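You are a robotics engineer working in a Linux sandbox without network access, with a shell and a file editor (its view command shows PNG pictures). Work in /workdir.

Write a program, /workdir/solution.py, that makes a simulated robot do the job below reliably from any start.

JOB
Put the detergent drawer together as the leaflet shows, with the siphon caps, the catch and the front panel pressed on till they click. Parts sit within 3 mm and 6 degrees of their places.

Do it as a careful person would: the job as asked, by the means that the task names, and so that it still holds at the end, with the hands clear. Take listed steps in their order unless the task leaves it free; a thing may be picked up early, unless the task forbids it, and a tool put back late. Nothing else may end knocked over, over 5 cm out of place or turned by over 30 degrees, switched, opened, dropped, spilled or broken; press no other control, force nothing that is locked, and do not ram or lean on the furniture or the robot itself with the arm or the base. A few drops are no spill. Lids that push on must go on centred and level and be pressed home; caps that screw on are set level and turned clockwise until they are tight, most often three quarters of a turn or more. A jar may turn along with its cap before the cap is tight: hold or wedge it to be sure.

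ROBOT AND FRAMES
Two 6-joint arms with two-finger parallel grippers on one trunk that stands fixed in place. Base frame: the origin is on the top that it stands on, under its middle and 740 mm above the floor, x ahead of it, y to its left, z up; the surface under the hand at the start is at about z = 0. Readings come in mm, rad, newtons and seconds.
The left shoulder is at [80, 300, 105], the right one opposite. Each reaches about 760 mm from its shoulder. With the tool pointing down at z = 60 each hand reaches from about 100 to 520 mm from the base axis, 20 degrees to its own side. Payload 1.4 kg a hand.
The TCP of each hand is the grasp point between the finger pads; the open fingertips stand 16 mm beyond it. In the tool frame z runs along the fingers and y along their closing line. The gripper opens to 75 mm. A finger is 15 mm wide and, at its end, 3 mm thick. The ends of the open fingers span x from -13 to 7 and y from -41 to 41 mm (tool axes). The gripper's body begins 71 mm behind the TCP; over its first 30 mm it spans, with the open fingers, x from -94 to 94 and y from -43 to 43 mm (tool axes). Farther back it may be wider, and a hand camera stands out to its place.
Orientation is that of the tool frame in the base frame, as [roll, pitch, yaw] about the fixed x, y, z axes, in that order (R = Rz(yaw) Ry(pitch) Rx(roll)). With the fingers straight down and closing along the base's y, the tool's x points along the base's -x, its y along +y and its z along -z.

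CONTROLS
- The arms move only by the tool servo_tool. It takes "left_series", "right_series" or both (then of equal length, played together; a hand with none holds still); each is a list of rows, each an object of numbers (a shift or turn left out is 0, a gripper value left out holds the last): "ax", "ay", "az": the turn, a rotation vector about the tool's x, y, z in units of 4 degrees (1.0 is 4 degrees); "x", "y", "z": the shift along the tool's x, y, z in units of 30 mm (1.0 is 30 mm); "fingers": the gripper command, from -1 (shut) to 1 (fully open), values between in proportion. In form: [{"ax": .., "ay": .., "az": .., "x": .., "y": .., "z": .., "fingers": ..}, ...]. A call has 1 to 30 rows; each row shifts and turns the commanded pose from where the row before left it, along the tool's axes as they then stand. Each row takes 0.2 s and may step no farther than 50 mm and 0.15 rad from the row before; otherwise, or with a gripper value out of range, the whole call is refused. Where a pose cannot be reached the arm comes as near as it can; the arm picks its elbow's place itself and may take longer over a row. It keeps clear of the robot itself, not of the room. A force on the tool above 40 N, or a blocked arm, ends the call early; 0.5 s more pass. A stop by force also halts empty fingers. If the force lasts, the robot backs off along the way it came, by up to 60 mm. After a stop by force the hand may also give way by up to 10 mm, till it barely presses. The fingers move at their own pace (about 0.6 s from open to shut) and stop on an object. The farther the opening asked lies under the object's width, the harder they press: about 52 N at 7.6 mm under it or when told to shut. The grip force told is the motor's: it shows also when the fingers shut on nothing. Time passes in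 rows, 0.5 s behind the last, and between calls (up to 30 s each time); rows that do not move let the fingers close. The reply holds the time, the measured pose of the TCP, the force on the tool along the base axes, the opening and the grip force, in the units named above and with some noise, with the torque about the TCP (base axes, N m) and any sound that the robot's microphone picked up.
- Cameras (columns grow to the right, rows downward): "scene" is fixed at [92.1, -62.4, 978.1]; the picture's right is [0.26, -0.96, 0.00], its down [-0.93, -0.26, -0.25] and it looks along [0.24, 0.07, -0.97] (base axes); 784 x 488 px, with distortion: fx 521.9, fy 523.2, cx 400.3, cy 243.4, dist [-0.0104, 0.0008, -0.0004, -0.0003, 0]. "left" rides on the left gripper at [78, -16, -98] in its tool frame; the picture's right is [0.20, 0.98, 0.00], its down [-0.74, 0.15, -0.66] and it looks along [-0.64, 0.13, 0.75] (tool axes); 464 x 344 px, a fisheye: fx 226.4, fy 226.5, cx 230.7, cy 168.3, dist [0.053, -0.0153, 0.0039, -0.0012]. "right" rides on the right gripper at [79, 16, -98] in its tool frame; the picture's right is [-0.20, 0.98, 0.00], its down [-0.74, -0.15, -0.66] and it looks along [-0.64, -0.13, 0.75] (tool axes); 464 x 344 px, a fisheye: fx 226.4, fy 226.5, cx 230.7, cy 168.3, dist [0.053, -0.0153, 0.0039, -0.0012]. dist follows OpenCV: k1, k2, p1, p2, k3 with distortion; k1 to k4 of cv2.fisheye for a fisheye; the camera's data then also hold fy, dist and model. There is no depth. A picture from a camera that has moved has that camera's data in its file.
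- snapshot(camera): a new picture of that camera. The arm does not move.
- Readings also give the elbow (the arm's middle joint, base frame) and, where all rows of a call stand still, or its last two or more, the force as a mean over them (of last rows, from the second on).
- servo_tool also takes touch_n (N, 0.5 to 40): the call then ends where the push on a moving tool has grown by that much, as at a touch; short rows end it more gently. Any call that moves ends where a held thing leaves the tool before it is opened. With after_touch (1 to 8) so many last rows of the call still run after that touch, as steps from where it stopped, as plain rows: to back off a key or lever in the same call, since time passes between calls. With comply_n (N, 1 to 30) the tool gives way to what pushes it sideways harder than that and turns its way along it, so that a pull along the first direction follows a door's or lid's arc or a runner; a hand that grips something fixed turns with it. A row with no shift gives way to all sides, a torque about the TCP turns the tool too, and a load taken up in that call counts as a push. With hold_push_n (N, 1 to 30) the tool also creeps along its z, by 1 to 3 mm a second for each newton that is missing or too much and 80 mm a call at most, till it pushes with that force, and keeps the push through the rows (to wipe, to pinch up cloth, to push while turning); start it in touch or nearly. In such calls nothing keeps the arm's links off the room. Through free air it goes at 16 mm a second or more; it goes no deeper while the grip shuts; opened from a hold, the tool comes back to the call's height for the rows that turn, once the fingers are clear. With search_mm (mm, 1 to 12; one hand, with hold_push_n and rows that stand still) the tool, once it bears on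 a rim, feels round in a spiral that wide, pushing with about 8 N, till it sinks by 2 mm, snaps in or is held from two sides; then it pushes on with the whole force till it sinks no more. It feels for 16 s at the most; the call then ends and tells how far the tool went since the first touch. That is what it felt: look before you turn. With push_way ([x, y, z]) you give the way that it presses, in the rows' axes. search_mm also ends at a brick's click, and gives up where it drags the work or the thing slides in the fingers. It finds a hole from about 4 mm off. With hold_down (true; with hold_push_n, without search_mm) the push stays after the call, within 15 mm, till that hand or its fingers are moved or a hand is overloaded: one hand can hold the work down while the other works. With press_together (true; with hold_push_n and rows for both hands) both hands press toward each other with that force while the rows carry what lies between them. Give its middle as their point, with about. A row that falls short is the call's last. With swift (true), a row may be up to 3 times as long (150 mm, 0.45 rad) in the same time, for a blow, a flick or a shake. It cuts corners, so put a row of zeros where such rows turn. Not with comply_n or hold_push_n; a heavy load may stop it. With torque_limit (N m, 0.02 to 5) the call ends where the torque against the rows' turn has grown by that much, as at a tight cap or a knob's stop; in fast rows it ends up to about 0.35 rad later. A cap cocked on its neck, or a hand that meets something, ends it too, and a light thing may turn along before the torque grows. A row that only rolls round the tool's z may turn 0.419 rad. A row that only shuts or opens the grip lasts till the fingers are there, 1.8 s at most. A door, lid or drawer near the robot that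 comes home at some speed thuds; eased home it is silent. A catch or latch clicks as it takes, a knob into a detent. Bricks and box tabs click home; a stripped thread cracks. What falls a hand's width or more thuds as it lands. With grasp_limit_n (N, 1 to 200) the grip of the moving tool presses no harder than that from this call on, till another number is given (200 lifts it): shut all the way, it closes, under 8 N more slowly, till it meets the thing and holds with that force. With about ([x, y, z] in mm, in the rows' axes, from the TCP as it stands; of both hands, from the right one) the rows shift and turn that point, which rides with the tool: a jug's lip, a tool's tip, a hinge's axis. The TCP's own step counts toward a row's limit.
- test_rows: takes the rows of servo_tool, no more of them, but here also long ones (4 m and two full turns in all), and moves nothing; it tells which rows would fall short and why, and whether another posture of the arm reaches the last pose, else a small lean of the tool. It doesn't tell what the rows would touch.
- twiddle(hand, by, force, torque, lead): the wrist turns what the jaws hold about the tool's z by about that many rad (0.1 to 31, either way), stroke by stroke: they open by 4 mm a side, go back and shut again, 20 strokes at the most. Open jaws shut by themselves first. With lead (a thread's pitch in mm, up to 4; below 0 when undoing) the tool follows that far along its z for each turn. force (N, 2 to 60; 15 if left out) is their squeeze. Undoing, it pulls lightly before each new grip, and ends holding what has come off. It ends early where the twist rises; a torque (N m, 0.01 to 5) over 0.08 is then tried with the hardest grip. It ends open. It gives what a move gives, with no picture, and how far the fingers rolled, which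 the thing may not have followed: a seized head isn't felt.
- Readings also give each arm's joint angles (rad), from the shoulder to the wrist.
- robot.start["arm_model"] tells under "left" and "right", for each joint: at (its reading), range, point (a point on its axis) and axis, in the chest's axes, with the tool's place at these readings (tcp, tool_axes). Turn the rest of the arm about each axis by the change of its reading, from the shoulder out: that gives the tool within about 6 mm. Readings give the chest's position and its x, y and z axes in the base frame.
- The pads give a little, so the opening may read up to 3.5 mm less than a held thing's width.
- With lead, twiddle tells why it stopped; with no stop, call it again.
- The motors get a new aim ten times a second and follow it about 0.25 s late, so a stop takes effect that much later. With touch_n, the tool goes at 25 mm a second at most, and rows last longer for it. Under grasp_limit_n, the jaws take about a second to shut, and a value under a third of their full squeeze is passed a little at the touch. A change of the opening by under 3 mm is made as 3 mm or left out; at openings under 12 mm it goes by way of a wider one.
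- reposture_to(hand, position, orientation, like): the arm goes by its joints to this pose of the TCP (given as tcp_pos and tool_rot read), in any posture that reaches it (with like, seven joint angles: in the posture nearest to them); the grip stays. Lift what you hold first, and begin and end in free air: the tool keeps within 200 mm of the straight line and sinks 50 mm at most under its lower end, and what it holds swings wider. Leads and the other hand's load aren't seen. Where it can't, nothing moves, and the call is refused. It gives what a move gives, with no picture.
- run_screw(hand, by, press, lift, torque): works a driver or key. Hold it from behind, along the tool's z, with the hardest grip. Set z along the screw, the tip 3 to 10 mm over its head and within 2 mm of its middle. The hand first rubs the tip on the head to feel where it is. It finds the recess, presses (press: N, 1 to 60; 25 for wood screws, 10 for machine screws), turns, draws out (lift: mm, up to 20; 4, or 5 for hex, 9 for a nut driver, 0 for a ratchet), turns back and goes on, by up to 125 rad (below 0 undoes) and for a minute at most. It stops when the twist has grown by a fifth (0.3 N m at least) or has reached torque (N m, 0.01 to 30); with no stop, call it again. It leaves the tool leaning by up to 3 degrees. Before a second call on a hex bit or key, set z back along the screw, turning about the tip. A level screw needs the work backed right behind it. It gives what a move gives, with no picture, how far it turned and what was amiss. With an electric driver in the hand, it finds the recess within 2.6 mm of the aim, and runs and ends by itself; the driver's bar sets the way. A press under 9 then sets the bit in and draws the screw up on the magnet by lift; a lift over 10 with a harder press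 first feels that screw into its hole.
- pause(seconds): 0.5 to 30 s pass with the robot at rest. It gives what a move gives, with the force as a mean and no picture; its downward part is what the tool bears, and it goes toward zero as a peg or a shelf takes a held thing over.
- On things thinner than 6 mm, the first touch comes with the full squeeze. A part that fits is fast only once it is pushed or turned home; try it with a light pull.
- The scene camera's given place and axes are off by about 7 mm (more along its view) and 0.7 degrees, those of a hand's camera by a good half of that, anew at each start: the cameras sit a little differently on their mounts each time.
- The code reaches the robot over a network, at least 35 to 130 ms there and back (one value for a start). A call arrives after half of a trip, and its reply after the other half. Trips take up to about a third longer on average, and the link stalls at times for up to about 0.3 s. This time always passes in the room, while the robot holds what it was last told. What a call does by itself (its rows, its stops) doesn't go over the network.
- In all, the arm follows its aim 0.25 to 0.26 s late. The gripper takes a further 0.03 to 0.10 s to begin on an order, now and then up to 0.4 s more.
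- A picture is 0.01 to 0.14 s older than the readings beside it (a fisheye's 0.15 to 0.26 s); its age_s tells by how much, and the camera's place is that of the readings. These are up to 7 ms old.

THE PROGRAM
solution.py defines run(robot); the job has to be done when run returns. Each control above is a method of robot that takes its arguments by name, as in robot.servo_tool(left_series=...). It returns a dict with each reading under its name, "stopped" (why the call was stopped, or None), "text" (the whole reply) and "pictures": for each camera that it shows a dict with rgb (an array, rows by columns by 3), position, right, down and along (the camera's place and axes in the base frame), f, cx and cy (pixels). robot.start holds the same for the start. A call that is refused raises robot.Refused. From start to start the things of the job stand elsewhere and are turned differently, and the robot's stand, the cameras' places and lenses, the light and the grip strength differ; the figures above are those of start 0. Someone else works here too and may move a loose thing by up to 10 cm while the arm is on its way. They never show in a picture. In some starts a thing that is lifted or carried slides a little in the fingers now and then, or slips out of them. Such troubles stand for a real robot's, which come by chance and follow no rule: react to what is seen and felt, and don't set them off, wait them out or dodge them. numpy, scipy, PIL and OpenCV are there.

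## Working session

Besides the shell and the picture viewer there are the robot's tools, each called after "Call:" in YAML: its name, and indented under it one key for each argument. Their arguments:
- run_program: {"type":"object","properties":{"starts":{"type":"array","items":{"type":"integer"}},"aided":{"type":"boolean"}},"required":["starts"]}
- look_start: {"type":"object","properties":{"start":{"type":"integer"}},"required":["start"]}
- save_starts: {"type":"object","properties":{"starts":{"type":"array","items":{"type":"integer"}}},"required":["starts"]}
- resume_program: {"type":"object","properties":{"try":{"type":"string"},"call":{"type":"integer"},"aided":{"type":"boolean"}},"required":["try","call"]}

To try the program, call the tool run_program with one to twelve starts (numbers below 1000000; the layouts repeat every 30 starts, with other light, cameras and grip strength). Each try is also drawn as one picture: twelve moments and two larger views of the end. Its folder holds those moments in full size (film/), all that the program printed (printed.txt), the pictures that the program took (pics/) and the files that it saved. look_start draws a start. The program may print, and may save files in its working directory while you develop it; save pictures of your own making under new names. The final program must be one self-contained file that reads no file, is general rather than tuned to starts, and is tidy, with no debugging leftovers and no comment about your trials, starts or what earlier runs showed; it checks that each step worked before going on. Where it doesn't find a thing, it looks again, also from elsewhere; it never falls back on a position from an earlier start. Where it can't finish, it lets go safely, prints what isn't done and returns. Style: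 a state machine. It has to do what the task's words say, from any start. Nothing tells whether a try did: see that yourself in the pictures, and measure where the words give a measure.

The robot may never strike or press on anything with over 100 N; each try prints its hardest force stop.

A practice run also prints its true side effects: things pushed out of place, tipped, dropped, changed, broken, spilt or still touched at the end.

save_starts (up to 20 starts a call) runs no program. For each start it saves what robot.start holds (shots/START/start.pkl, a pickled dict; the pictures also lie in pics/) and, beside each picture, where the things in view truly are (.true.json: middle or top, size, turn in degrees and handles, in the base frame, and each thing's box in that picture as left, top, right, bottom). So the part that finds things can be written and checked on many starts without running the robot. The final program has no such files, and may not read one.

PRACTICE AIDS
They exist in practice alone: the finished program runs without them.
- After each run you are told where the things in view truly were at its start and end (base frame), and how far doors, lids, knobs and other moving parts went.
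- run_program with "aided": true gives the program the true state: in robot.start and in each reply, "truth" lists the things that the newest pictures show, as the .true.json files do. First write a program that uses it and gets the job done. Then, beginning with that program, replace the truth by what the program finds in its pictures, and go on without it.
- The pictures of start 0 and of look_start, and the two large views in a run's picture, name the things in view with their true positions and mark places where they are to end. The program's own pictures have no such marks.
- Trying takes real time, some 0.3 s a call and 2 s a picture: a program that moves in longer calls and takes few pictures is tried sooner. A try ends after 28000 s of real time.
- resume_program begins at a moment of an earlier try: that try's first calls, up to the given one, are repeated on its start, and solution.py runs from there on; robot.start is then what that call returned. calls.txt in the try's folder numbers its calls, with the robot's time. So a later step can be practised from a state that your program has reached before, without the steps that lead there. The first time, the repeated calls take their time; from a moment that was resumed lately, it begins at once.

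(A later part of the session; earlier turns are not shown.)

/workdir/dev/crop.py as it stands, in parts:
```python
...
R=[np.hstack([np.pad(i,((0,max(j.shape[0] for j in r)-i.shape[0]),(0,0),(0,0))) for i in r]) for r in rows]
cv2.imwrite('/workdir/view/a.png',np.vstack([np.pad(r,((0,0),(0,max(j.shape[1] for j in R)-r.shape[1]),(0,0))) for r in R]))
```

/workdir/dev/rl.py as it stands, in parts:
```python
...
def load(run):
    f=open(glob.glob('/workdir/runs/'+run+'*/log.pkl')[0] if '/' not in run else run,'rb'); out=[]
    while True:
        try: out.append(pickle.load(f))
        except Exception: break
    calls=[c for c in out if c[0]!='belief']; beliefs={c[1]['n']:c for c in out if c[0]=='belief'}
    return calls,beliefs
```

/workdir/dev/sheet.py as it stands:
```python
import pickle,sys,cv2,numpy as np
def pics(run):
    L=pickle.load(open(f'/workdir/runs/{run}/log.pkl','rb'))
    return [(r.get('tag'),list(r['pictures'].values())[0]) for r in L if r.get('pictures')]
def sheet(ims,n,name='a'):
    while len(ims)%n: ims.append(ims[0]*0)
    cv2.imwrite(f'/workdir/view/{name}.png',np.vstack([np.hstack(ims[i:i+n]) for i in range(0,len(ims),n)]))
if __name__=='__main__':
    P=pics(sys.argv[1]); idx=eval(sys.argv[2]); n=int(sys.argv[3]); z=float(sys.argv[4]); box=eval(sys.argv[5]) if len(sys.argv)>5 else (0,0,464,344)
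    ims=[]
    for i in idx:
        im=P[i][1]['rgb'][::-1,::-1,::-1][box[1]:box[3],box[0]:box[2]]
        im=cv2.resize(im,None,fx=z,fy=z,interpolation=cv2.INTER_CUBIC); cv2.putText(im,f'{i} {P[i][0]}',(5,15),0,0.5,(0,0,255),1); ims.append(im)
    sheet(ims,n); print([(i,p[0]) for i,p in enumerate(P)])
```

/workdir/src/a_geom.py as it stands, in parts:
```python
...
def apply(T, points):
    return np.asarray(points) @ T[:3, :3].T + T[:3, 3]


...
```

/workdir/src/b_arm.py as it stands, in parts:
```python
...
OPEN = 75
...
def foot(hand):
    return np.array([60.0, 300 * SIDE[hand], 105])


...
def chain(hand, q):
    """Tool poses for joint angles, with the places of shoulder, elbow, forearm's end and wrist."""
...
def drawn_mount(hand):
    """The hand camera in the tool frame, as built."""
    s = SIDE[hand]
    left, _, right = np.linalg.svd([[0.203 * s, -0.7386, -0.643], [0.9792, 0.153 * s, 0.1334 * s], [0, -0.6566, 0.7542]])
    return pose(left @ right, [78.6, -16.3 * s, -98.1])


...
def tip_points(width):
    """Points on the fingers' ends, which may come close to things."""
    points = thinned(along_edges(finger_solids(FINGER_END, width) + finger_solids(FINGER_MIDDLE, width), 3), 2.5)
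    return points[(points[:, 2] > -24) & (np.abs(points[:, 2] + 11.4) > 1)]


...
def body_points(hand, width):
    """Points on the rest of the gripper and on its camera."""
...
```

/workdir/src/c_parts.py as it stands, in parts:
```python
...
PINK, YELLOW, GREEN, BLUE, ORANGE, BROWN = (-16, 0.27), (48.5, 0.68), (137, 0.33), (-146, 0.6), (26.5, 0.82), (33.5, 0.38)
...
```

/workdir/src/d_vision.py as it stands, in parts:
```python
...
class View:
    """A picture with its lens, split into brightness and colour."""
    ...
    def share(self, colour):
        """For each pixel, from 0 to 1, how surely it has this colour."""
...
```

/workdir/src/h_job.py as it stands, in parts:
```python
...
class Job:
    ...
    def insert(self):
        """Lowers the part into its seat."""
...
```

Call:
run_program:
  starts: [100,101,102,103,104,105,106,107,108,109,110,111]

```text
start 100: the program ran to its end; ended at 86 s after 109 calls; force stops 0; side effects: none; picture: runs/016_start100/film.png
truly, at the start (base frame, mm): detergent drawer middle [266.0, 41.0, 23.0], turned -83.0 degrees; softener cup middle [329.0, -123.0, 28.0], turned 47.0 degrees; bleach cup middle [496.0, 89.0, 28.0], turned -63.0 degrees; tablet basket middle [434.0, 263.0, 28.0], turned 104.0 degrees; liquid gate middle [398.0, -310.0, 37.0], turned -90.0 degrees; siphon cap middle [217.0, -228.0, 34.0], turned -112.0 degrees; siphon cap middle [438.0, -221.0, 14.0], turned -134.0 degrees; release catch middle [452.0, -52.0, 10.0], turned 35.0 degrees; drawer front panel middle [298.0, 280.0, 36.0], turned -67.0 degrees; detergent drawer leaflet middle [669.0, -64.0, 133.0], turned -85.0 degrees
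truly, at the end (base frame, mm): detergent drawer middle [266.0, 41.0, 23.0], turned -83.0 degrees; softener cup middle [329.0, -123.0, 28.0], turned 47.0 degrees; bleach cup middle [496.0, 89.0, 28.0], turned -63.0 degrees; tablet basket middle [434.0, 263.0, 28.0], turned 104.0 degrees; liquid gate middle [398.0, -310.0, 37.0], turned -90.0 degrees; siphon cap middle [217.0, -228.0, 34.0], turned -112.0 degrees; siphon cap middle [438.0, -221.0, 14.0], turned -134.0 degrees; release catch middle [452.0, -52.0, 10.0], turned 35.0 degrees; drawer front panel middle [298.0, 280.0, 36.0], turned -67.0 degrees; detergent drawer leaflet middle [669.0, -64.0, 133.0], turned -85.0 degrees
/workdir/runs/016_start100 100

start 101: the program ran to its end; ended at 90 s after 109 calls; force stops 0; side effects: none; picture: runs/016_start101/film.png
truly, at the start (base frame, mm): detergent drawer middle [362.0, 6.0, 23.0], turned -88.0 degrees; softener cup middle [535.0, -203.0, 28.0], turned 155.0 degrees; bleach cup middle [509.0, 238.0, 28.0], turned -153.0 degrees; tablet basket middle [416.0, 146.0, 28.0], turned -27.0 degrees; liquid gate middle [398.0, -310.0, 37.0], turned -90.0 degrees; siphon cap middle [315.0, -287.0, 34.0], turned -127.0 degrees; siphon cap middle [487.0, -109.0, 34.0], turned -95.0 degrees; release catch middle [432.0, -162.0, 14.0], turned -83.0 degrees; drawer front panel middle [266.0, 251.0, 15.0], turned 64.0 degrees; detergent drawer leaflet middle [700.0, 22.0, 133.0], turned -89.0 degrees
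truly, at the end (base frame, mm): detergent drawer middle [362.0, 6.0, 23.0], turned -88.0 degrees; softener cup middle [535.0, -203.0, 28.0], turned 155.0 degrees; bleach cup middle [509.0, 238.0, 28.0], turned -153.0 degrees; tablet basket middle [416.0, 146.0, 28.0], turned -27.0 degrees; liquid gate middle [398.0, -310.0, 37.0], turned -90.0 degrees; siphon cap middle [315.0, -287.0, 34.0], turned -127.0 degrees; siphon cap middle [487.0, -109.0, 34.0], turned -95.0 degrees; release catch middle [432.0, -162.0, 14.0], turned -83.0 degrees; drawer front panel middle [266.0, 251.0, 15.0], turned 64.0 degrees
/workdir/runs/016_start101 101

start 102: the program ran to its end; ended at 95 s after 109 calls; force stops 0; side effects: none; picture: runs/016_start102/film.png
truly, at the start (base frame, mm): detergent drawer middle [316.0, 167.0, 23.0], turned -88.0 degrees; softener cup middle [228.0, -3.0, 28.0], turned -44.0 degrees; bleach cup middle [503.0, 45.0, 28.0], turned 7.0 degrees; tablet basket middle [452.0, 392.0, 28.0], turned -100.0 degrees; liquid gate middle [398.0, -110.0, 37.0], turned -90.0 degrees; siphon cap middle [350.0, -18.0, 34.0], turned -122.0 degrees; siphon cap middle [422.0, -15.0, 14.0], turned -80.0 degrees; release catch middle [320.0, 51.0, 10.0], turned 165.0 degrees; drawer front panel middle [207.0, 377.0, 15.0], turned -42.0 degrees; detergent drawer leaflet middle [689.0, 178.0, 133.0], turned -86.0 degrees
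truly, at the end (base frame, mm): detergent drawer middle [316.0, 167.0, 23.0], turned -88.0 degrees; softener cup middle [228.0, -3.0, 28.0], turned -44.0 degrees; bleach cup middle [503.0, 45.0, 28.0], turned 7.0 degrees; tablet basket middle [452.0, 392.0, 28.0], turned -100.0 degrees; siphon cap middle [350.0, -18.0, 34.0], turned -122.0 degrees; siphon cap middle [422.0, -15.0, 14.0], turned -80.0 degrees; release catch middle [320.0, 51.0, 10.0], turned 165.0 degrees; drawer front panel middle [207.0, 377.0, 15.0], turned -42.0 degrees
/workdir/runs/016_start102 102

start 103: the program ran to its end; ended at 85 s after 109 calls; force stops 0; side effects: none; picture: runs/016_start103/film.png
truly, at the start (base frame, mm): detergent drawer middle [375.0, -26.0, 23.0], turned 83.0 degrees; softener cup middle [566.0, -292.0, 28.0], turned -127.0 degrees; bleach cup middle [384.0, 314.0, 28.0], turned -145.0 degrees; tablet basket middle [104.0, 98.0, 28.0], turned 94.0 degrees; liquid gate middle [398.0, -310.0, 37.0], turned -90.0 degrees; siphon cap middle [172.0, -248.0, 14.0], turned -101.0 degrees; siphon cap middle [489.0, -183.0, 34.0], turned -125.0 degrees; release catch middle [411.0, -154.0, 10.0], turned 55.0 degrees; drawer front panel middle [304.0, 112.0, 15.0], turned -5.0 degrees; detergent drawer leaflet middle [670.0, 112.0, 133.0], turned -86.0 degrees
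truly, at the end (base frame, mm): detergent drawer middle [375.0, -26.0, 23.0], turned 83.0 degrees; softener cup middle [566.0, -292.0, 28.0], turned -127.0 degrees; bleach cup middle [384.0, 314.0, 28.0], turned -145.0 degrees; tablet basket middle [104.0, 98.0, 28.0], turned 94.0 degrees; liquid gate middle [398.0, -310.0, 37.0], turned -90.0 degrees; siphon cap middle [172.0, -248.0, 14.0], turned -101.0 degrees; siphon cap middle [489.0, -183.0, 34.0], turned -125.0 degrees; release catch middle [411.0, -154.0, 10.0], turned 55.0 degrees; drawer front panel middle [304.0, 112.0, 15.0], turned -5.0 degrees; detergent drawer leaflet middle [670.0, 112.0, 133.0], turned -86.0 degrees
/workdir/runs/016_start103 103

start 104: the program ran to its end; ended at 87 s after 109 calls; force stops 0; side effects: none; picture: runs/016_start104/film.png
truly, at the start (base frame, mm): detergent drawer middle [392.0, 6.0, 23.0], turned -79.0 degrees; softener cup middle [172.0, -202.0, 28.0], turned 9.0 degrees; bleach cup middle [559.0, 273.0, 28.0], turned 63.0 degrees; tablet basket middle [381.0, 256.0, 28.0], turned -45.0 degrees; liquid gate middle [398.0, -310.0, 37.0], turned -90.0 degrees; siphon cap middle [271.0, -220.0, 34.0], turned -105.0 degrees; siphon cap middle [523.0, -171.0, 14.0], turned 3.0 degrees; release catch middle [369.0, -124.0, 10.0], turned -30.0 degrees; drawer front panel middle [196.0, 237.0, 36.0], turned -99.0 degrees; detergent drawer leaflet middle [690.0, 3.0, 133.0], turned -89.0 degrees
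truly, at the end (base frame, mm): detergent drawer middle [392.0, 6.0, 23.0], turned -79.0 degrees; softener cup middle [172.0, -202.0, 28.0], turned 9.0 degrees; bleach cup middle [559.0, 273.0, 28.0], turned 63.0 degrees; tablet basket middle [381.0, 256.0, 28.0], turned -45.0 degrees; liquid gate middle [398.0, -310.0, 37.0], turned -90.0 degrees; siphon cap middle [271.0, -220.0, 34.0], turned -105.0 degrees; siphon cap middle [523.0, -171.0, 14.0], turned 3.0 degrees; release catch middle [369.0, -124.0, 10.0], turned -30.0 degrees; drawer front panel middle [196.0, 237.0, 36.0], turned -99.0 degrees; detergent drawer leaflet middle [690.0, 3.0, 133.0], turned -89.0 degrees
/workdir/runs/016_start104 104

start 105: the program ran to its end; ended at 86 s after 109 calls; force stops 0; side effects: none; picture: runs/016_start105/film.png
truly, at the start (base frame, mm): detergent drawer middle [315.0, 155.0, 23.0], turned -97.0 degrees; softener cup middle [496.0, -23.0, 28.0], turned -2.0 degrees; bleach cup middle [497.0, 451.0, 28.0], turned -88.0 degrees; tablet basket middle [355.0, 288.0, 28.0], turned -93.0 degrees; liquid gate middle [398.0, -160.0, 37.0], turned -90.0 degrees; siphon cap middle [341.0, -147.0, 34.0], turned -86.0 degrees; siphon cap middle [416.0, -34.0, 14.0], turned 149.0 degrees; release catch middle [487.0, 168.0, 10.0], turned 64.0 degrees; drawer front panel middle [315.0, 368.0, 15.0], turned 170.0 degrees; detergent drawer leaflet middle [677.0, 172.0, 133.0], turned -97.0 degrees
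truly, at the end (base frame, mm): detergent drawer middle [315.0, 155.0, 23.0], turned -97.0 degrees; softener cup middle [496.0, -23.0, 28.0], turned -2.0 degrees; bleach cup middle [497.0, 451.0, 28.0], turned -88.0 degrees; tablet basket middle [355.0, 288.0, 28.0], turned -93.0 degrees; liquid gate middle [398.0, -160.0, 37.0], turned -90.0 degrees; siphon cap middle [341.0, -147.0, 34.0], turned -86.0 degrees; siphon cap middle [416.0, -34.0, 14.0], turned 149.0 degrees; release catch middle [487.0, 168.0, 10.0], turned 64.0 degrees; drawer front panel middle [315.0, 368.0, 15.0], turned 170.0 degrees
/workdir/runs/016_start105 105

start 106: the program ran to its end; ended at 85 s after 109 calls; force stops 0; side effects: none; picture: runs/016_start106/film.png
truly, at the start (base frame, mm): detergent drawer middle [360.0, 192.0, 23.0], turned -94.0 degrees; softener cup middle [504.0, -45.0, 28.0], turned 70.0 degrees; bleach cup middle [399.0, 514.0, 28.0], turned -162.0 degrees; tablet basket middle [418.0, 390.0, 28.0], turned -91.0 degrees; liquid gate middle [348.0, -110.0, 37.0], turned -90.0 degrees; siphon cap middle [286.0, -73.0, 14.0], turned -39.0 degrees; siphon cap middle [477.0, 24.0, 34.0], turned -102.0 degrees; release catch middle [408.0, -6.0, 10.0], turned 112.0 degrees; drawer front panel middle [238.0, 435.0, 15.0], turned 74.0 degrees; detergent drawer leaflet middle [621.0, 253.0, 133.0], turned -90.0 degrees
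truly, at the end (base frame, mm): detergent drawer middle [360.0, 192.0, 23.0], turned -94.0 degrees; softener cup middle [504.0, -45.0, 28.0], turned 70.0 degrees; bleach cup middle [399.0, 514.0, 28.0], turned -162.0 degrees; tablet basket middle [418.0, 390.0, 28.0], turned -91.0 degrees; liquid gate middle [348.0, -110.0, 37.0], turned -90.0 degrees; siphon cap middle [286.0, -73.0, 14.0], turned -39.0 degrees; siphon cap middle [477.0, 24.0, 34.0], turned -102.0 degrees; release catch middle [408.0, -6.0, 10.0], turned 112.0 degrees; drawer front panel middle [238.0, 435.0, 15.0], turned 74.0 degrees; detergent drawer leaflet middle [621.0, 253.0, 133.0], turned -90.0 degrees
/workdir/runs/016_start106 106

start 107: the program ran to its end; ended at 85 s after 109 calls; force stops 0; side effects: none; picture: runs/016_start107/film.png
truly, at the start (base frame, mm): detergent drawer middle [227.0, 69.0, 23.0], turned -115.0 degrees; softener cup middle [217.0, -124.0, 28.0], turned 18.0 degrees; bleach cup middle [453.0, 237.0, 28.0], turned -106.0 degrees; tablet basket middle [358.0, 301.0, 28.0], turned -81.0 degrees; liquid gate middle [298.0, -260.0, 37.0], turned -90.0 degrees; siphon cap middle [109.0, -98.0, 14.0], turned 104.0 degrees; siphon cap middle [333.0, -146.0, 34.0], turned -79.0 degrees; release catch middle [284.0, -102.0, 14.0], turned -94.0 degrees; drawer front panel middle [222.0, 325.0, 36.0], turned -98.0 degrees; detergent drawer leaflet middle [534.0, -86.0, 133.0], turned -96.0 degrees
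truly, at the end (base frame, mm): detergent drawer middle [227.0, 69.0, 23.0], turned -115.0 degrees; softener cup middle [217.0, -124.0, 28.0], turned 18.0 degrees; bleach cup middle [453.0, 237.0, 28.0], turned -106.0 degrees; tablet basket middle [358.0, 301.0, 28.0], turned -81.0 degrees; release catch middle [284.0, -102.0, 14.0], turned -94.0 degrees; drawer front panel middle [222.0, 325.0, 36.0], turned -98.0 degrees; detergent drawer leaflet middle [534.0, -86.0, 133.0], turned -96.0 degrees
/workdir/runs/016_start107 107

start 108: the program ran to its end; ended at 97 s after 109 calls; force stops 0; side effects: none; picture: runs/016_start108/film.png
truly, at the start (base frame, mm): detergent drawer middle [357.0, -29.0, 23.0], turned 85.0 degrees; softener cup middle [259.0, -187.0, 28.0], turned 93.0 degrees; bleach cup middle [397.0, 202.0, 28.0], turned -66.0 degrees; tablet basket middle [428.0, 321.0, 28.0], turned 84.0 degrees; liquid gate middle [398.0, -310.0, 37.0], turned -90.0 degrees; siphon cap middle [203.0, -297.0, 34.0], turned -90.0 degrees; siphon cap middle [339.0, -173.0, 34.0], turned -107.0 degrees; release catch middle [414.0, -139.0, 14.0], turned -103.0 degrees; drawer front panel middle [200.0, 181.0, 15.0], turned 110.0 degrees; detergent drawer leaflet middle [714.0, 128.0, 133.0], turned -90.0 degrees
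truly, at the end (base frame, mm): detergent drawer middle [357.0, -29.0, 23.0], turned 85.0 degrees; softener cup middle [259.0, -187.0, 28.0], turned 93.0 degrees; bleach cup middle [397.0, 202.0, 28.0], turned -66.0 degrees; tablet basket middle [428.0, 321.0, 28.0], turned 84.0 degrees; liquid gate middle [398.0, -310.0, 37.0], turned -90.0 degrees; siphon cap middle [203.0, -297.0, 34.0], turned -90.0 degrees; siphon cap middle [339.0, -173.0, 34.0], turned -107.0 degrees; release catch middle [414.0, -139.0, 14.0], turned -103.0 degrees; drawer front panel middle [200.0, 181.0, 15.0], turned 110.0 degrees; detergent drawer leaflet middle [714.0, 128.0, 133.0], turned -90.0 degrees
/workdir/runs/016_start108 108

start 109: the program ran to its end; ended at 91 s after 109 calls; force stops 0; side effects: none; picture: runs/016_start109/film.png
truly, at the start (base frame, mm): detergent drawer middle [361.0, 28.0, 23.0], turned -101.0 degrees; softener cup middle [221.0, -270.0, 28.0], turned -147.0 degrees; bleach cup middle [524.0, 202.0, 28.0], turned -137.0 degrees; tablet basket middle [372.0, 207.0, 28.0], turned -60.0 degrees; liquid gate middle [398.0, -310.0, 37.0], turned -90.0 degrees; siphon cap middle [162.0, -173.0, 34.0], turned -97.0 degrees; siphon cap middle [463.0, -230.0, 14.0], turned 94.0 degrees; release catch middle [333.0, -152.0, 14.0], turned -123.0 degrees; drawer front panel middle [219.0, 224.0, 36.0], turned -77.0 degrees; detergent drawer leaflet middle [702.0, 2.0, 133.0], turned -91.0 degrees
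truly, at the end (base frame, mm): detergent drawer middle [361.0, 28.0, 23.0], turned -101.0 degrees; softener cup middle [221.0, -270.0, 28.0], turned -147.0 degrees; bleach cup middle [524.0, 202.0, 28.0], turned -137.0 degrees; tablet basket middle [372.0, 207.0, 28.0], turned -60.0 degrees; liquid gate middle [398.0, -310.0, 37.0], turned -90.0 degrees; siphon cap middle [463.0, -230.0, 14.0], turned 94.0 degrees; release catch middle [333.0, -152.0, 14.0], turned -123.0 degrees; drawer front panel middle [219.0, 224.0, 36.0], turned -77.0 degrees; detergent drawer leaflet middle [702.0, 2.0, 133.0], turned -91.0 degrees
/workdir/runs/016_start109 109

start 110: the program ran to its end; ended at 86 s after 109 calls; force stops 0; side effects: none; picture: runs/016_start110/film.png
truly, at the start (base frame, mm): detergent drawer middle [328.0, 93.0, 23.0], turned -66.0 degrees; softener cup middle [579.0, -204.0, 28.0], turned 14.0 degrees; bleach cup middle [523.0, 253.0, 28.0], turned 37.0 degrees; tablet basket middle [411.0, 438.0, 28.0], turned 103.0 degrees; liquid gate middle [398.0, -210.0, 37.0], turned -90.0 degrees; siphon cap middle [295.0, -172.0, 34.0], turned -119.0 degrees; siphon cap middle [343.0, -74.0, 34.0], turned -85.0 degrees; release catch middle [508.0, -14.0, 10.0], turned -152.0 degrees; drawer front panel middle [346.0, 279.0, 15.0], turned 3.0 degrees; detergent drawer leaflet middle [695.0, 182.0, 133.0], turned -96.0 degrees
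truly, at the end (base frame, mm): detergent drawer middle [328.0, 93.0, 23.0], turned -66.0 degrees; softener cup middle [579.0, -204.0, 28.0], turned 14.0 degrees; bleach cup middle [523.0, 253.0, 28.0], turned 37.0 degrees; tablet basket middle [411.0, 438.0, 28.0], turned 103.0 degrees; liquid gate middle [398.0, -210.0, 37.0], turned -90.0 degrees; siphon cap middle [295.0, -172.0, 34.0], turned -119.0 degrees; siphon cap middle [343.0, -74.0, 34.0], turned -85.0 degrees; release catch middle [508.0, -14.0, 10.0], turned -152.0 degrees; drawer front panel middle [346.0, 279.0, 15.0], turned 3.0 degrees; detergent drawer leaflet middle [695.0, 182.0, 133.0], turned -96.0 degrees
/workdir/runs/016_start110 110

start 111: the program ran to its end; ended at 85 s after 109 calls; force stops 0; side effects: none; picture: runs/016_start111/film.png
truly, at the start (base frame, mm): detergent drawer middle [326.0, -11.0, 23.0], turned -94.0 degrees; softener cup middle [183.0, -337.0, 28.0], turned 96.0 degrees; bleach cup middle [552.0, -164.0, 28.0], turned -77.0 degrees; tablet basket middle [511.0, 28.0, 28.0], turned -163.0 degrees; liquid gate middle [398.0, -310.0, 37.0], turned -90.0 degrees; siphon cap middle [302.0, -204.0, 14.0], turned 86.0 degrees; siphon cap middle [462.0, -214.0, 34.0], turned -64.0 degrees; release catch middle [355.0, -129.0, 10.0], turned -147.0 degrees; drawer front panel middle [276.0, 206.0, 15.0], turned -90.0 degrees; detergent drawer leaflet middle [710.0, 9.0, 133.0], turned -88.0 degrees
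truly, at the end (base frame, mm): detergent drawer middle [326.0, -11.0, 23.0], turned -94.0 degrees; softener cup middle [183.0, -337.0, 28.0], turned 96.0 degrees; bleach cup middle [552.0, -164.0, 28.0], turned -77.0 degrees; tablet basket middle [511.0, 28.0, 28.0], turned -163.0 degrees; liquid gate middle [398.0, -310.0, 37.0], turned -90.0 degrees; siphon cap middle [302.0, -204.0, 14.0], turned 86.0 degrees; siphon cap middle [462.0, -214.0, 34.0], turned -64.0 degrees; release catch middle [355.0, -129.0, 10.0], turned -147.0 degrees; drawer front panel middle [276.0, 206.0, 15.0], turned -90.0 degrees; detergent drawer leaflet middle [710.0, 9.0, 133.0], turned -88.0 degrees
/workdir/runs/016_start111 111
```

```bash
cd /workdir; cat > dev/a6.py <<'E'
from lib import *
import collections,re
O=[pickle.load(open(f,'rb')) for f in sorted(glob.glob('/workdir/runs/016*/out.pkl'))]
for v in ('A','jump','fast','ease','d2','d10'):
    sd=[];sq=[];mu=[]
    for o in O:
        r=[x for x in o['runs'] if x[0]==v][(v[0]!='d'):]
        p=np.array([x[2] for x in r]); sd.append(p.std(0,ddof=1)); mu.append(p.mean(0)); sq.append(np.array([x[1] for x in r]).std(0,ddof=1)*1e3)
    print(v,'sd',np.sqrt(np.mean(np.square(sd),0)),'joint',np.sqrt(np.mean(np.square(sq),0)),'rms mean',np.sqrt(np.mean(np.square(mu),0)),'lat',np.linalg.norm(np.array(sd)[:,:2],axis=1))
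print(np.array([o['q'][2] for o in O]))
print(collections.Counter(re.sub(r'[-\d.]+','N',t)[:260] for o in O for q,t in o['tests']).most_common(8))
E
cd dev; python3 a6.py
```

```text
A sd [0.48 0.43 0.54] joint [1.69 2.45 3.94 2.96 2.16 2.35] rms mean [0.65 0.65 1.88] lat [0.64 0.35 0.65 0.52 0.57 0.69 0.72 0.9  0.74 0.46 0.39 0.8 ]
jump sd [0.5  0.58 0.57] joint [1.69 3.24 4.46 3.3  2.26 2.04] rms mean [1.32 0.95 2.01] lat [0.76 0.37 1.31 0.71 1.4  0.79 0.46 0.48 0.64 0.22 0.34 0.73]
fast sd [0.63 0.5  0.59] joint [1.51 3.37 4.88 3.46 1.44 2.41] rms mean [1.68 0.89 2.41] lat [0.63 0.39 0.94 0.97 1.18 0.89 0.65 0.69 1.03 0.35 0.89 0.58]
ease sd [0.38 0.42 0.43] joint [1.71 2.38 3.8  3.02 1.9  1.78] rms mean [0.86 1.02 2.42] lat [0.24 0.33 0.78 0.63 0.71 0.67 0.51 0.7  0.56 0.38 0.25 0.65]
d2 sd [0.35 0.35 0.67] joint [2.   2.33 3.09 2.16 2.4  1.91] rms mean [0.25 0.28 0.42] lat [0.25 0.26 0.56 0.1  0.27 0.64 0.36 0.96 0.24 0.7  0.45 0.47]
d10 sd [0.37 0.45 0.72] joint [1.52 2.16 3.53 3.29 1.25 2.23] rms mean [0.34 0.49 0.41] lat [0.72 0.18 0.99 0.48 0.51 0.84 0.14 0.69 0.24 0.22 0.51 0.67]
[1.49 1.72 1.73 1.59 1.31 1.7  1.32 1.26 1.3  1.65 1.62 1.54]
[('every row is in reach', 365), ('left hand would fall short: row N, N (row N: joint N at its end (N is at the shoulder); short by N mm and N rad; another posture of the arm reaches the last pose)', 53), ('right hand would fall short: row N (row N: joint N at its end (N is at the shoulder); short by N mm and N rad; no clear posture reaches the last pose from here)', 50), ('right hand would fall short: row N, N (row N: joint N at its end (N is at the shoulder); short by N mm and N rad; another posture of the arm reaches the last pose)', 47), ("right hand would fall short: row N (row N: the arm would meet the robot's body; short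 by N mm and N rad; no clear posture reaches the last pose from here; it does with the tool turned by [N, N, N] rad about the base axes)", 44), ("left hand would fall short: row N (row N: the arm would meet the robot's body; short by N mm and N rad; no clear posture reaches the last pose from here; it does with the tool turned by [N, N, N] rad about the base axes)", 41), ('left hand would fall short: row N (row N: joint N at its end (N is at the shoulder); short by N mm and N rad; no clear posture reaches the last pose from here)', 40), ('right hand would fall short: row N (row N: joint N at its end (N is at the shoulder); short by N mm and N rad; another posture of the arm reaches the last pose)', 38)]
```

```bash
cd /workdir; cat > dev/a7.py <<'E'
from lib import *
import collections,re
O=[pickle.load(open(f,'rb')) for f in sorted(glob.glob('/workdir/runs/016*/out.pkl'))]
rows=[]
for o in O:
    h=o['hand']
    for q,t in o['tests']:
        if 'every row' in t: y=0
        elif 'row 2 (row 2: the arm would meet' in t: y=1
        else: continue
        T,pl=chain(h,q); cam=apply(T,drawn_mount(h)[:3,3]); f=foot(h)
        def seg(p,a,b):
            t=np.clip((p-a)@(b-a)/((b-a)@(b-a)),0,1); return np.linalg.norm(p-a-t[...,None]*(b-a),axis=-1)
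        body=apply(T,body_points(h,OPEN)); tips=apply(T,tip_points(20))
        col=(f*[1,1,0],f+[0,0,0.1])
        rows.append((y,seg(cam[None],*col)[0],seg(cam[None],pl[0],pl[1])[0],seg(body,*col).min(),seg(body,pl[0],pl[1]).min(),seg(tips,*col).min(),seg(pl[3][None],*col)[0],seg(pl[3][None],pl[0],pl[1])[0],np.linalg.norm((T[:3,3]-f)[:2]),np.linalg.norm(T[:2,3]),np.linalg.norm(body[:,:2],axis=1).min(),q[2],q[0],q[3],seg(body,pl[1],pl[2]).min()))
R=np.array(rows); y=R[:,0]>0; print(len(R),y.sum())
names='cam-col cam-upper body-col body-upper tips-col wrist-col wrist-upper tcp-r tcp-mast body-mast q3 q1 q4 body-fore'.split()
for k,n in enumerate(names): print(n,'bad',np.percentile(R[y,k+1],[0,50,90,97,100]),'ok',np.percentile(R[~y,k+1],[0,3,10,50,100]))
import matplotlib; matplotlib.use('Agg'); import matplotlib.pyplot as P
f,a=P.subplots(2,2,figsize=(15,11))
for ax,(i,j) in zip(a.flat,[(3,4),(1,2),(8,11),(3,10)]):
    ax.scatter(R[~y,i],R[~y,j],c='g',s=10); ax.scatter(R[y,i],R[y,j],c='r',s=10); ax.set_xlabel(names[i-1]); ax.set_ylabel(names[j-1])
P.savefig('/workdir/view/a.png')
print(collections.Counter(re.sub(r'short by.*','',t)[:260] for o in O for q,t in o['tests']).most_common(20))
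E
cd dev; python3 a7.py
```

```text
477 112
cam-col bad [  5.56  74.07 166.28 212.58 251.86] ok [ 79.3   92.44 108.23 161.16 302.53]
cam-upper bad [  1.05  58.99 145.93 200.69 215.7 ] ok [ 52.05  68.98  83.77 133.97 281.98]
body-col bad [  0.69  38.6   70.79  90.35 141.23] ok [ 53.89  62.58  71.67 109.3  195.76]
body-upper bad [  0.79  23.88  70.11  86.15 105.45] ok [ 24.25  43.33  53.55  87.1  161.53]
tips-col bad [ 20.44 109.01 167.12 185.94 213.66] ok [ 79.1  100.35 123.73 169.91 228.78]
wrist-col bad [ 82.36 157.44 200.64 219.35 299.91] ok [110.61 140.81 158.98 225.62 332.32]
wrist-upper bad [ 67.58 138.04 178.33 194.76 235.32] ok [ 93.91 124.78 142.2  196.41 252.02]
tcp-r bad [ 38.14 135.27 195.58 210.08 228.56] ok [ 97.12 118.09 144.61 192.45 229.92]
tcp-mast bad [ 78.83 343.63 452.09 476.68 493.6 ] ok [ 80.26 142.44 185.32 381.17 534.36]
body-mast bad [ 13.62 255.59 337.26 375.12 388.76] ok [ 16.7   77.06 111.85 290.85 462.07]
q3 bad [1.97 2.62 2.79 2.85 2.89] ok [1.8  1.9  2.04 2.32 2.85]
q1 bad [-1.77  0.26  1.6   1.82  1.89] ok [-1.78 -1.69 -1.29 -0.04  1.9 ]
q4 bad [0.22 1.1  1.33 1.39 1.43] ok [0.26 0.53 0.75 1.13 1.49]
body-fore bad [ 97.8  123.81 140.52 141.97 142.67] ok [ 87.37  94.9  106.72 127.97 143.77]Traceback (most recent call last):
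  File "/workdir/dev/a7.py", line 20, in <module>
    import matplotlib; matplotlib.use('Agg'); import matplotlib.pyplot as P
    ^^^^^^^^^^^^^^^^^
ModuleNotFoundError: No module named 'matplotlib'
```

```bash
cd /workdir/dev; python3 - <<'E'
s=open('a7.py').read()
s=s[:s.index('import matplotlib')]+'''
far=R[:,10]>110
for lim in ((50,40),(60,45),(65,50),(70,55),(75,60),(80,65)):
    rej=(R[:,3]<lim[0])|(R[:,4]<lim[1]); print(lim,'bad passed',(y&~rej&far).sum(),'ok rejected',(~y&rej&far).sum(),'of',(~y&far).sum())
rej=(R[:,3]<65)|(R[:,4]<50); print(names); print(R[y&~rej][:,1:].round(1))
print(np.sort(R[~y,10])[:30])
print(collections.Counter(re.sub(r'short by.*','',t)[:260] for o in O for q,t in o['tests']).most_common(20))
'''
open('a7.py','w').write(s)
E
python3 a7.py | tail -n +16
```

```text
(50, 40) bad passed 14 ok rejected 4 of 329
(60, 45) bad passed 9 ok rejected 16 of 329
(65, 50) bad passed 9 ok rejected 26 of 329
(70, 55) bad passed 8 ok rejected 47 of 329
(75, 60) bad passed 5 ok rejected 66 of 329
(80, 65) bad passed 4 ok rejected 84 of 329
['cam-col', 'cam-upper', 'body-col', 'body-upper', 'tips-col', 'wrist-col', 'wrist-upper', 'tcp-r', 'tcp-mast', 'body-mast', 'q3', 'q1', 'q4', 'body-fore']
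[[108.  106.5  84.8  81.4 185.3 220.8 195.9 206.7 100.6  63.8   2.4   1.2   0.9 108.2]
 [126.1 130.5 100.6 105.5 181.2 161.5 143.4 208.7 280.  182.    2.8   1.2   0.4 120.9]
 [229.8 214.4  82.6  81.  144.8 157.3 138.1 182.8 461.6 388.4   2.7  -1.3   0.8 127.6]
 [175.5 141.5  68.2  70.1 127.7 156.6 134.9 165.5 257.9 142.3   2.6   1.8   1.1 111.6]
 [ 95.   85.2  77.   61.   95.7 164.8 146.8 114.9 194.9 113.6   2.6   1.4   1.  142.6]
 [112.6  90.1  90.1  70.1 180.7 251.  217.8 195.9 165.7  36.3   2.3   1.7   1.  132.2]
 [251.9 215.7  82.8  75.8 151.4 185.3 158.5 192.4 479.  388.8   2.5  -1.7   1.2 110.1]
 [166.6 101.4 141.2  79.7 164.  299.9 235.3 180.8 142.2  13.6   2.    1.8   1.4 114.8]
 [ 94.4  89.9  70.   73.1 134.7 167.4 148.  160.2 437.3 375.5   2.6  -1.3   1.1 113.1]
 [100.1  97.4  71.5  72.  183.5 162.8 145.7 210.8 109.9  97.4   2.7   1.2   0.5 130.6]
 [102.6 125.6  72.2  98.6 191.9 166.9 147.2 219.2 493.6 375.6   2.8  -1.3   0.2 107. ]
 [120.  119.7  90.5  94.2 192.9 149.8 132.6 218.9 273.2 194.6   2.8   0.9   0.3 140.3]
 [226.9 211.   70.9  85.1 153.  136.3 116.3 196.8 485.2 374.3   2.8  -1.7   0.7 114.3]
 [124.5 105.7 106.8  86.6 213.7 255.  226.7 228.6  78.8  21.6   2.3   1.7   0.8 141.8]]
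[16.7  42.26 50.09 53.52 53.92 56.75 61.23 63.04 64.05 64.41 73.74 77.35 77.7  79.29 82.44 82.7  84.06 84.82 84.96 85.75 85.98 86.62 86.72 87.43 90.62 91.43 91.93 92.05 94.87 99.19]
[('every row is in reach', 365), ('left hand would fall short: row 1, 2 (row 1: joint 4 at its end (1 is at the shoulder); ', 100), ('right hand would fall short: row 2 (row 2: joint 4 at its end (1 is at the shoulder); ', 87), ('left hand would fall short: row 2 (row 2: joint 4 at its end (1 is at the shoulder); ', 78), ('right hand would fall short: row 1, 2 (row 1: joint 4 at its end (1 is at the shoulder); ', 74), ("right hand would fall short: row 2 (row 2: the arm would meet the robot's body; ", 57), ("left hand would fall short: row 2 (row 2: the arm would meet the robot's body; ", 55), ('left hand would fall short: row 1 (row 1: joint 4 at its end (1 is at the shoulder); ', 14), ('right hand would fall short: row 1 (row 1: joint 4 at its end (1 is at the shoulder); ', 10)]
```

```bash
cd /workdir; cat > dev/catchcrop.py <<'E'
"enlarged crops round the orange blob in all hand pictures of some runs"
import sys,glob,cv2,numpy as np,json
sys.path.insert(0,'/workdir/dev')
from lib import *
ims=[]
for a in sys.argv[1:]:
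    run,lo,hi=a.split(':')
    for f in sorted(glob.glob('/workdir/runs/%s/pics/*t.png'%run)):
        n=int(os.path.basename(f).split('_')[0])
        if not int(lo)<=n<=int(hi): continue
        im=cv2.imread(f); p=json.load(open(f[:-3]+'json')); p['rgb']=im[:,:,::-1]
        try: v=View(p)
        except Exception as e: print(f,e,list(p)); break
        m=(v.share(ORANGE)>.5).astype(np.uint8); k,lab,st,c=cv2.connectedComponentsWithStats(m)
        if k<2: continue
        j=1+st[1:,4].argmax()
        if st[j,4]<500: continue
        cr=cv2.getRectSubPix(im,(76,76),tuple(c[j].round()+.5))[::-1,::-1]; cr=cv2.resize(cr,None,fx=4,fy=4,interpolation=cv2.INTER_CUBIC)
        cr=np.clip(cr*(200/np.percentile(cr[100:200,100:200,2],90)),0,255).astype(np.uint8)
        cv2.putText(cr,'%s %d'%(run[-4:],n),(5,20),0,.6,(0,255,255),2); ims.append(cr)
ims=ims[::max(1,len(ims)//24)][:24]
while len(ims)%6: ims.append(ims[0]*0)
cv2.imwrite('/workdir/view/a.png',np.vstack([np.hstack(ims[i:i+6]) for i in range(0,len(ims),6)]))
E
python3 dev/catchcrop.py 006_start25:14:30 012_start1:240:300 012_start23:255:275
```

```text
(no output)
```

View /workdir/view/a.png

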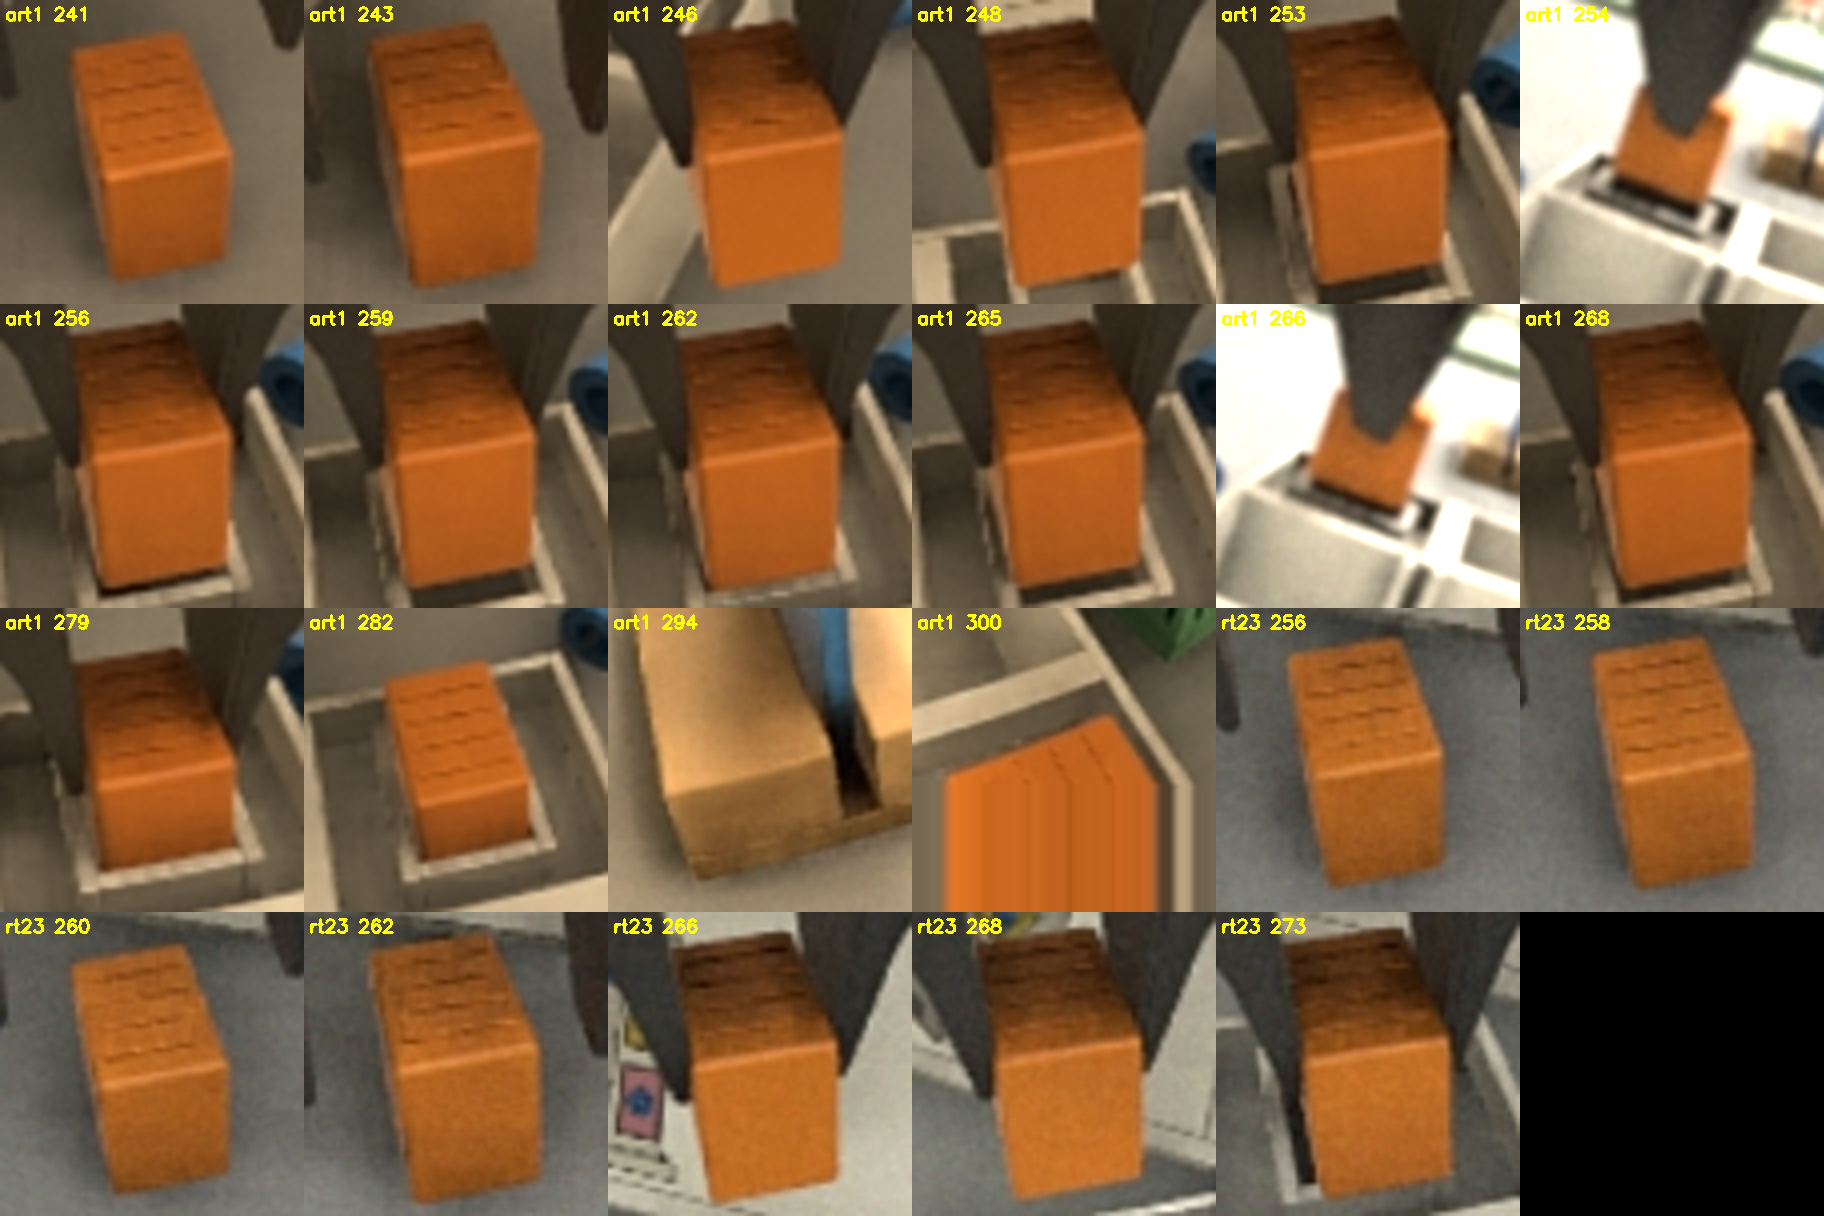

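```bash
cd /workdir; ls runs/006_start25 runs/006_start25/pics | tr '\n' ' '; sed -i 's/if st\[j,4\]<500/if st[j,4]<int(os.environ.get("MIN",500))/' dev/catchcrop.py; MIN=150 python3 dev/catchcrop.py 006_start25:0:100
```

```text
runs/006_start25: calls.txt film film.png log.pkl pics printed.txt solution.py  runs/006_start25/pics: 000_left.json 000_left.png 000_right.json 000_right.png 000_scene.json 000_scene.png 002_left.json 002_left.png 005_left.json 005_left.png 009_left.json 009_left.png 012_left.json 012_left.png 014_left.json 014_left.png 017_left.json 017_left.png 021_left.json 021_left.png 023_left.json 023_left.png 025_left.json 025_left.png 028_left.json 028_left.png 030_left.json 030_left.png 034_left.json 034_left.png 037_left.json 037_left.png 040_left.json 040_left.png 042_left.json 042_left.png 047_right.json 047_right.png 049_right.json 049_right.png 052_right.json 052_right.png 055_right.json 055_right.png 058_right.json 058_right.png 060_right.json 060_right.png 063_right.json 063_right.png 
```

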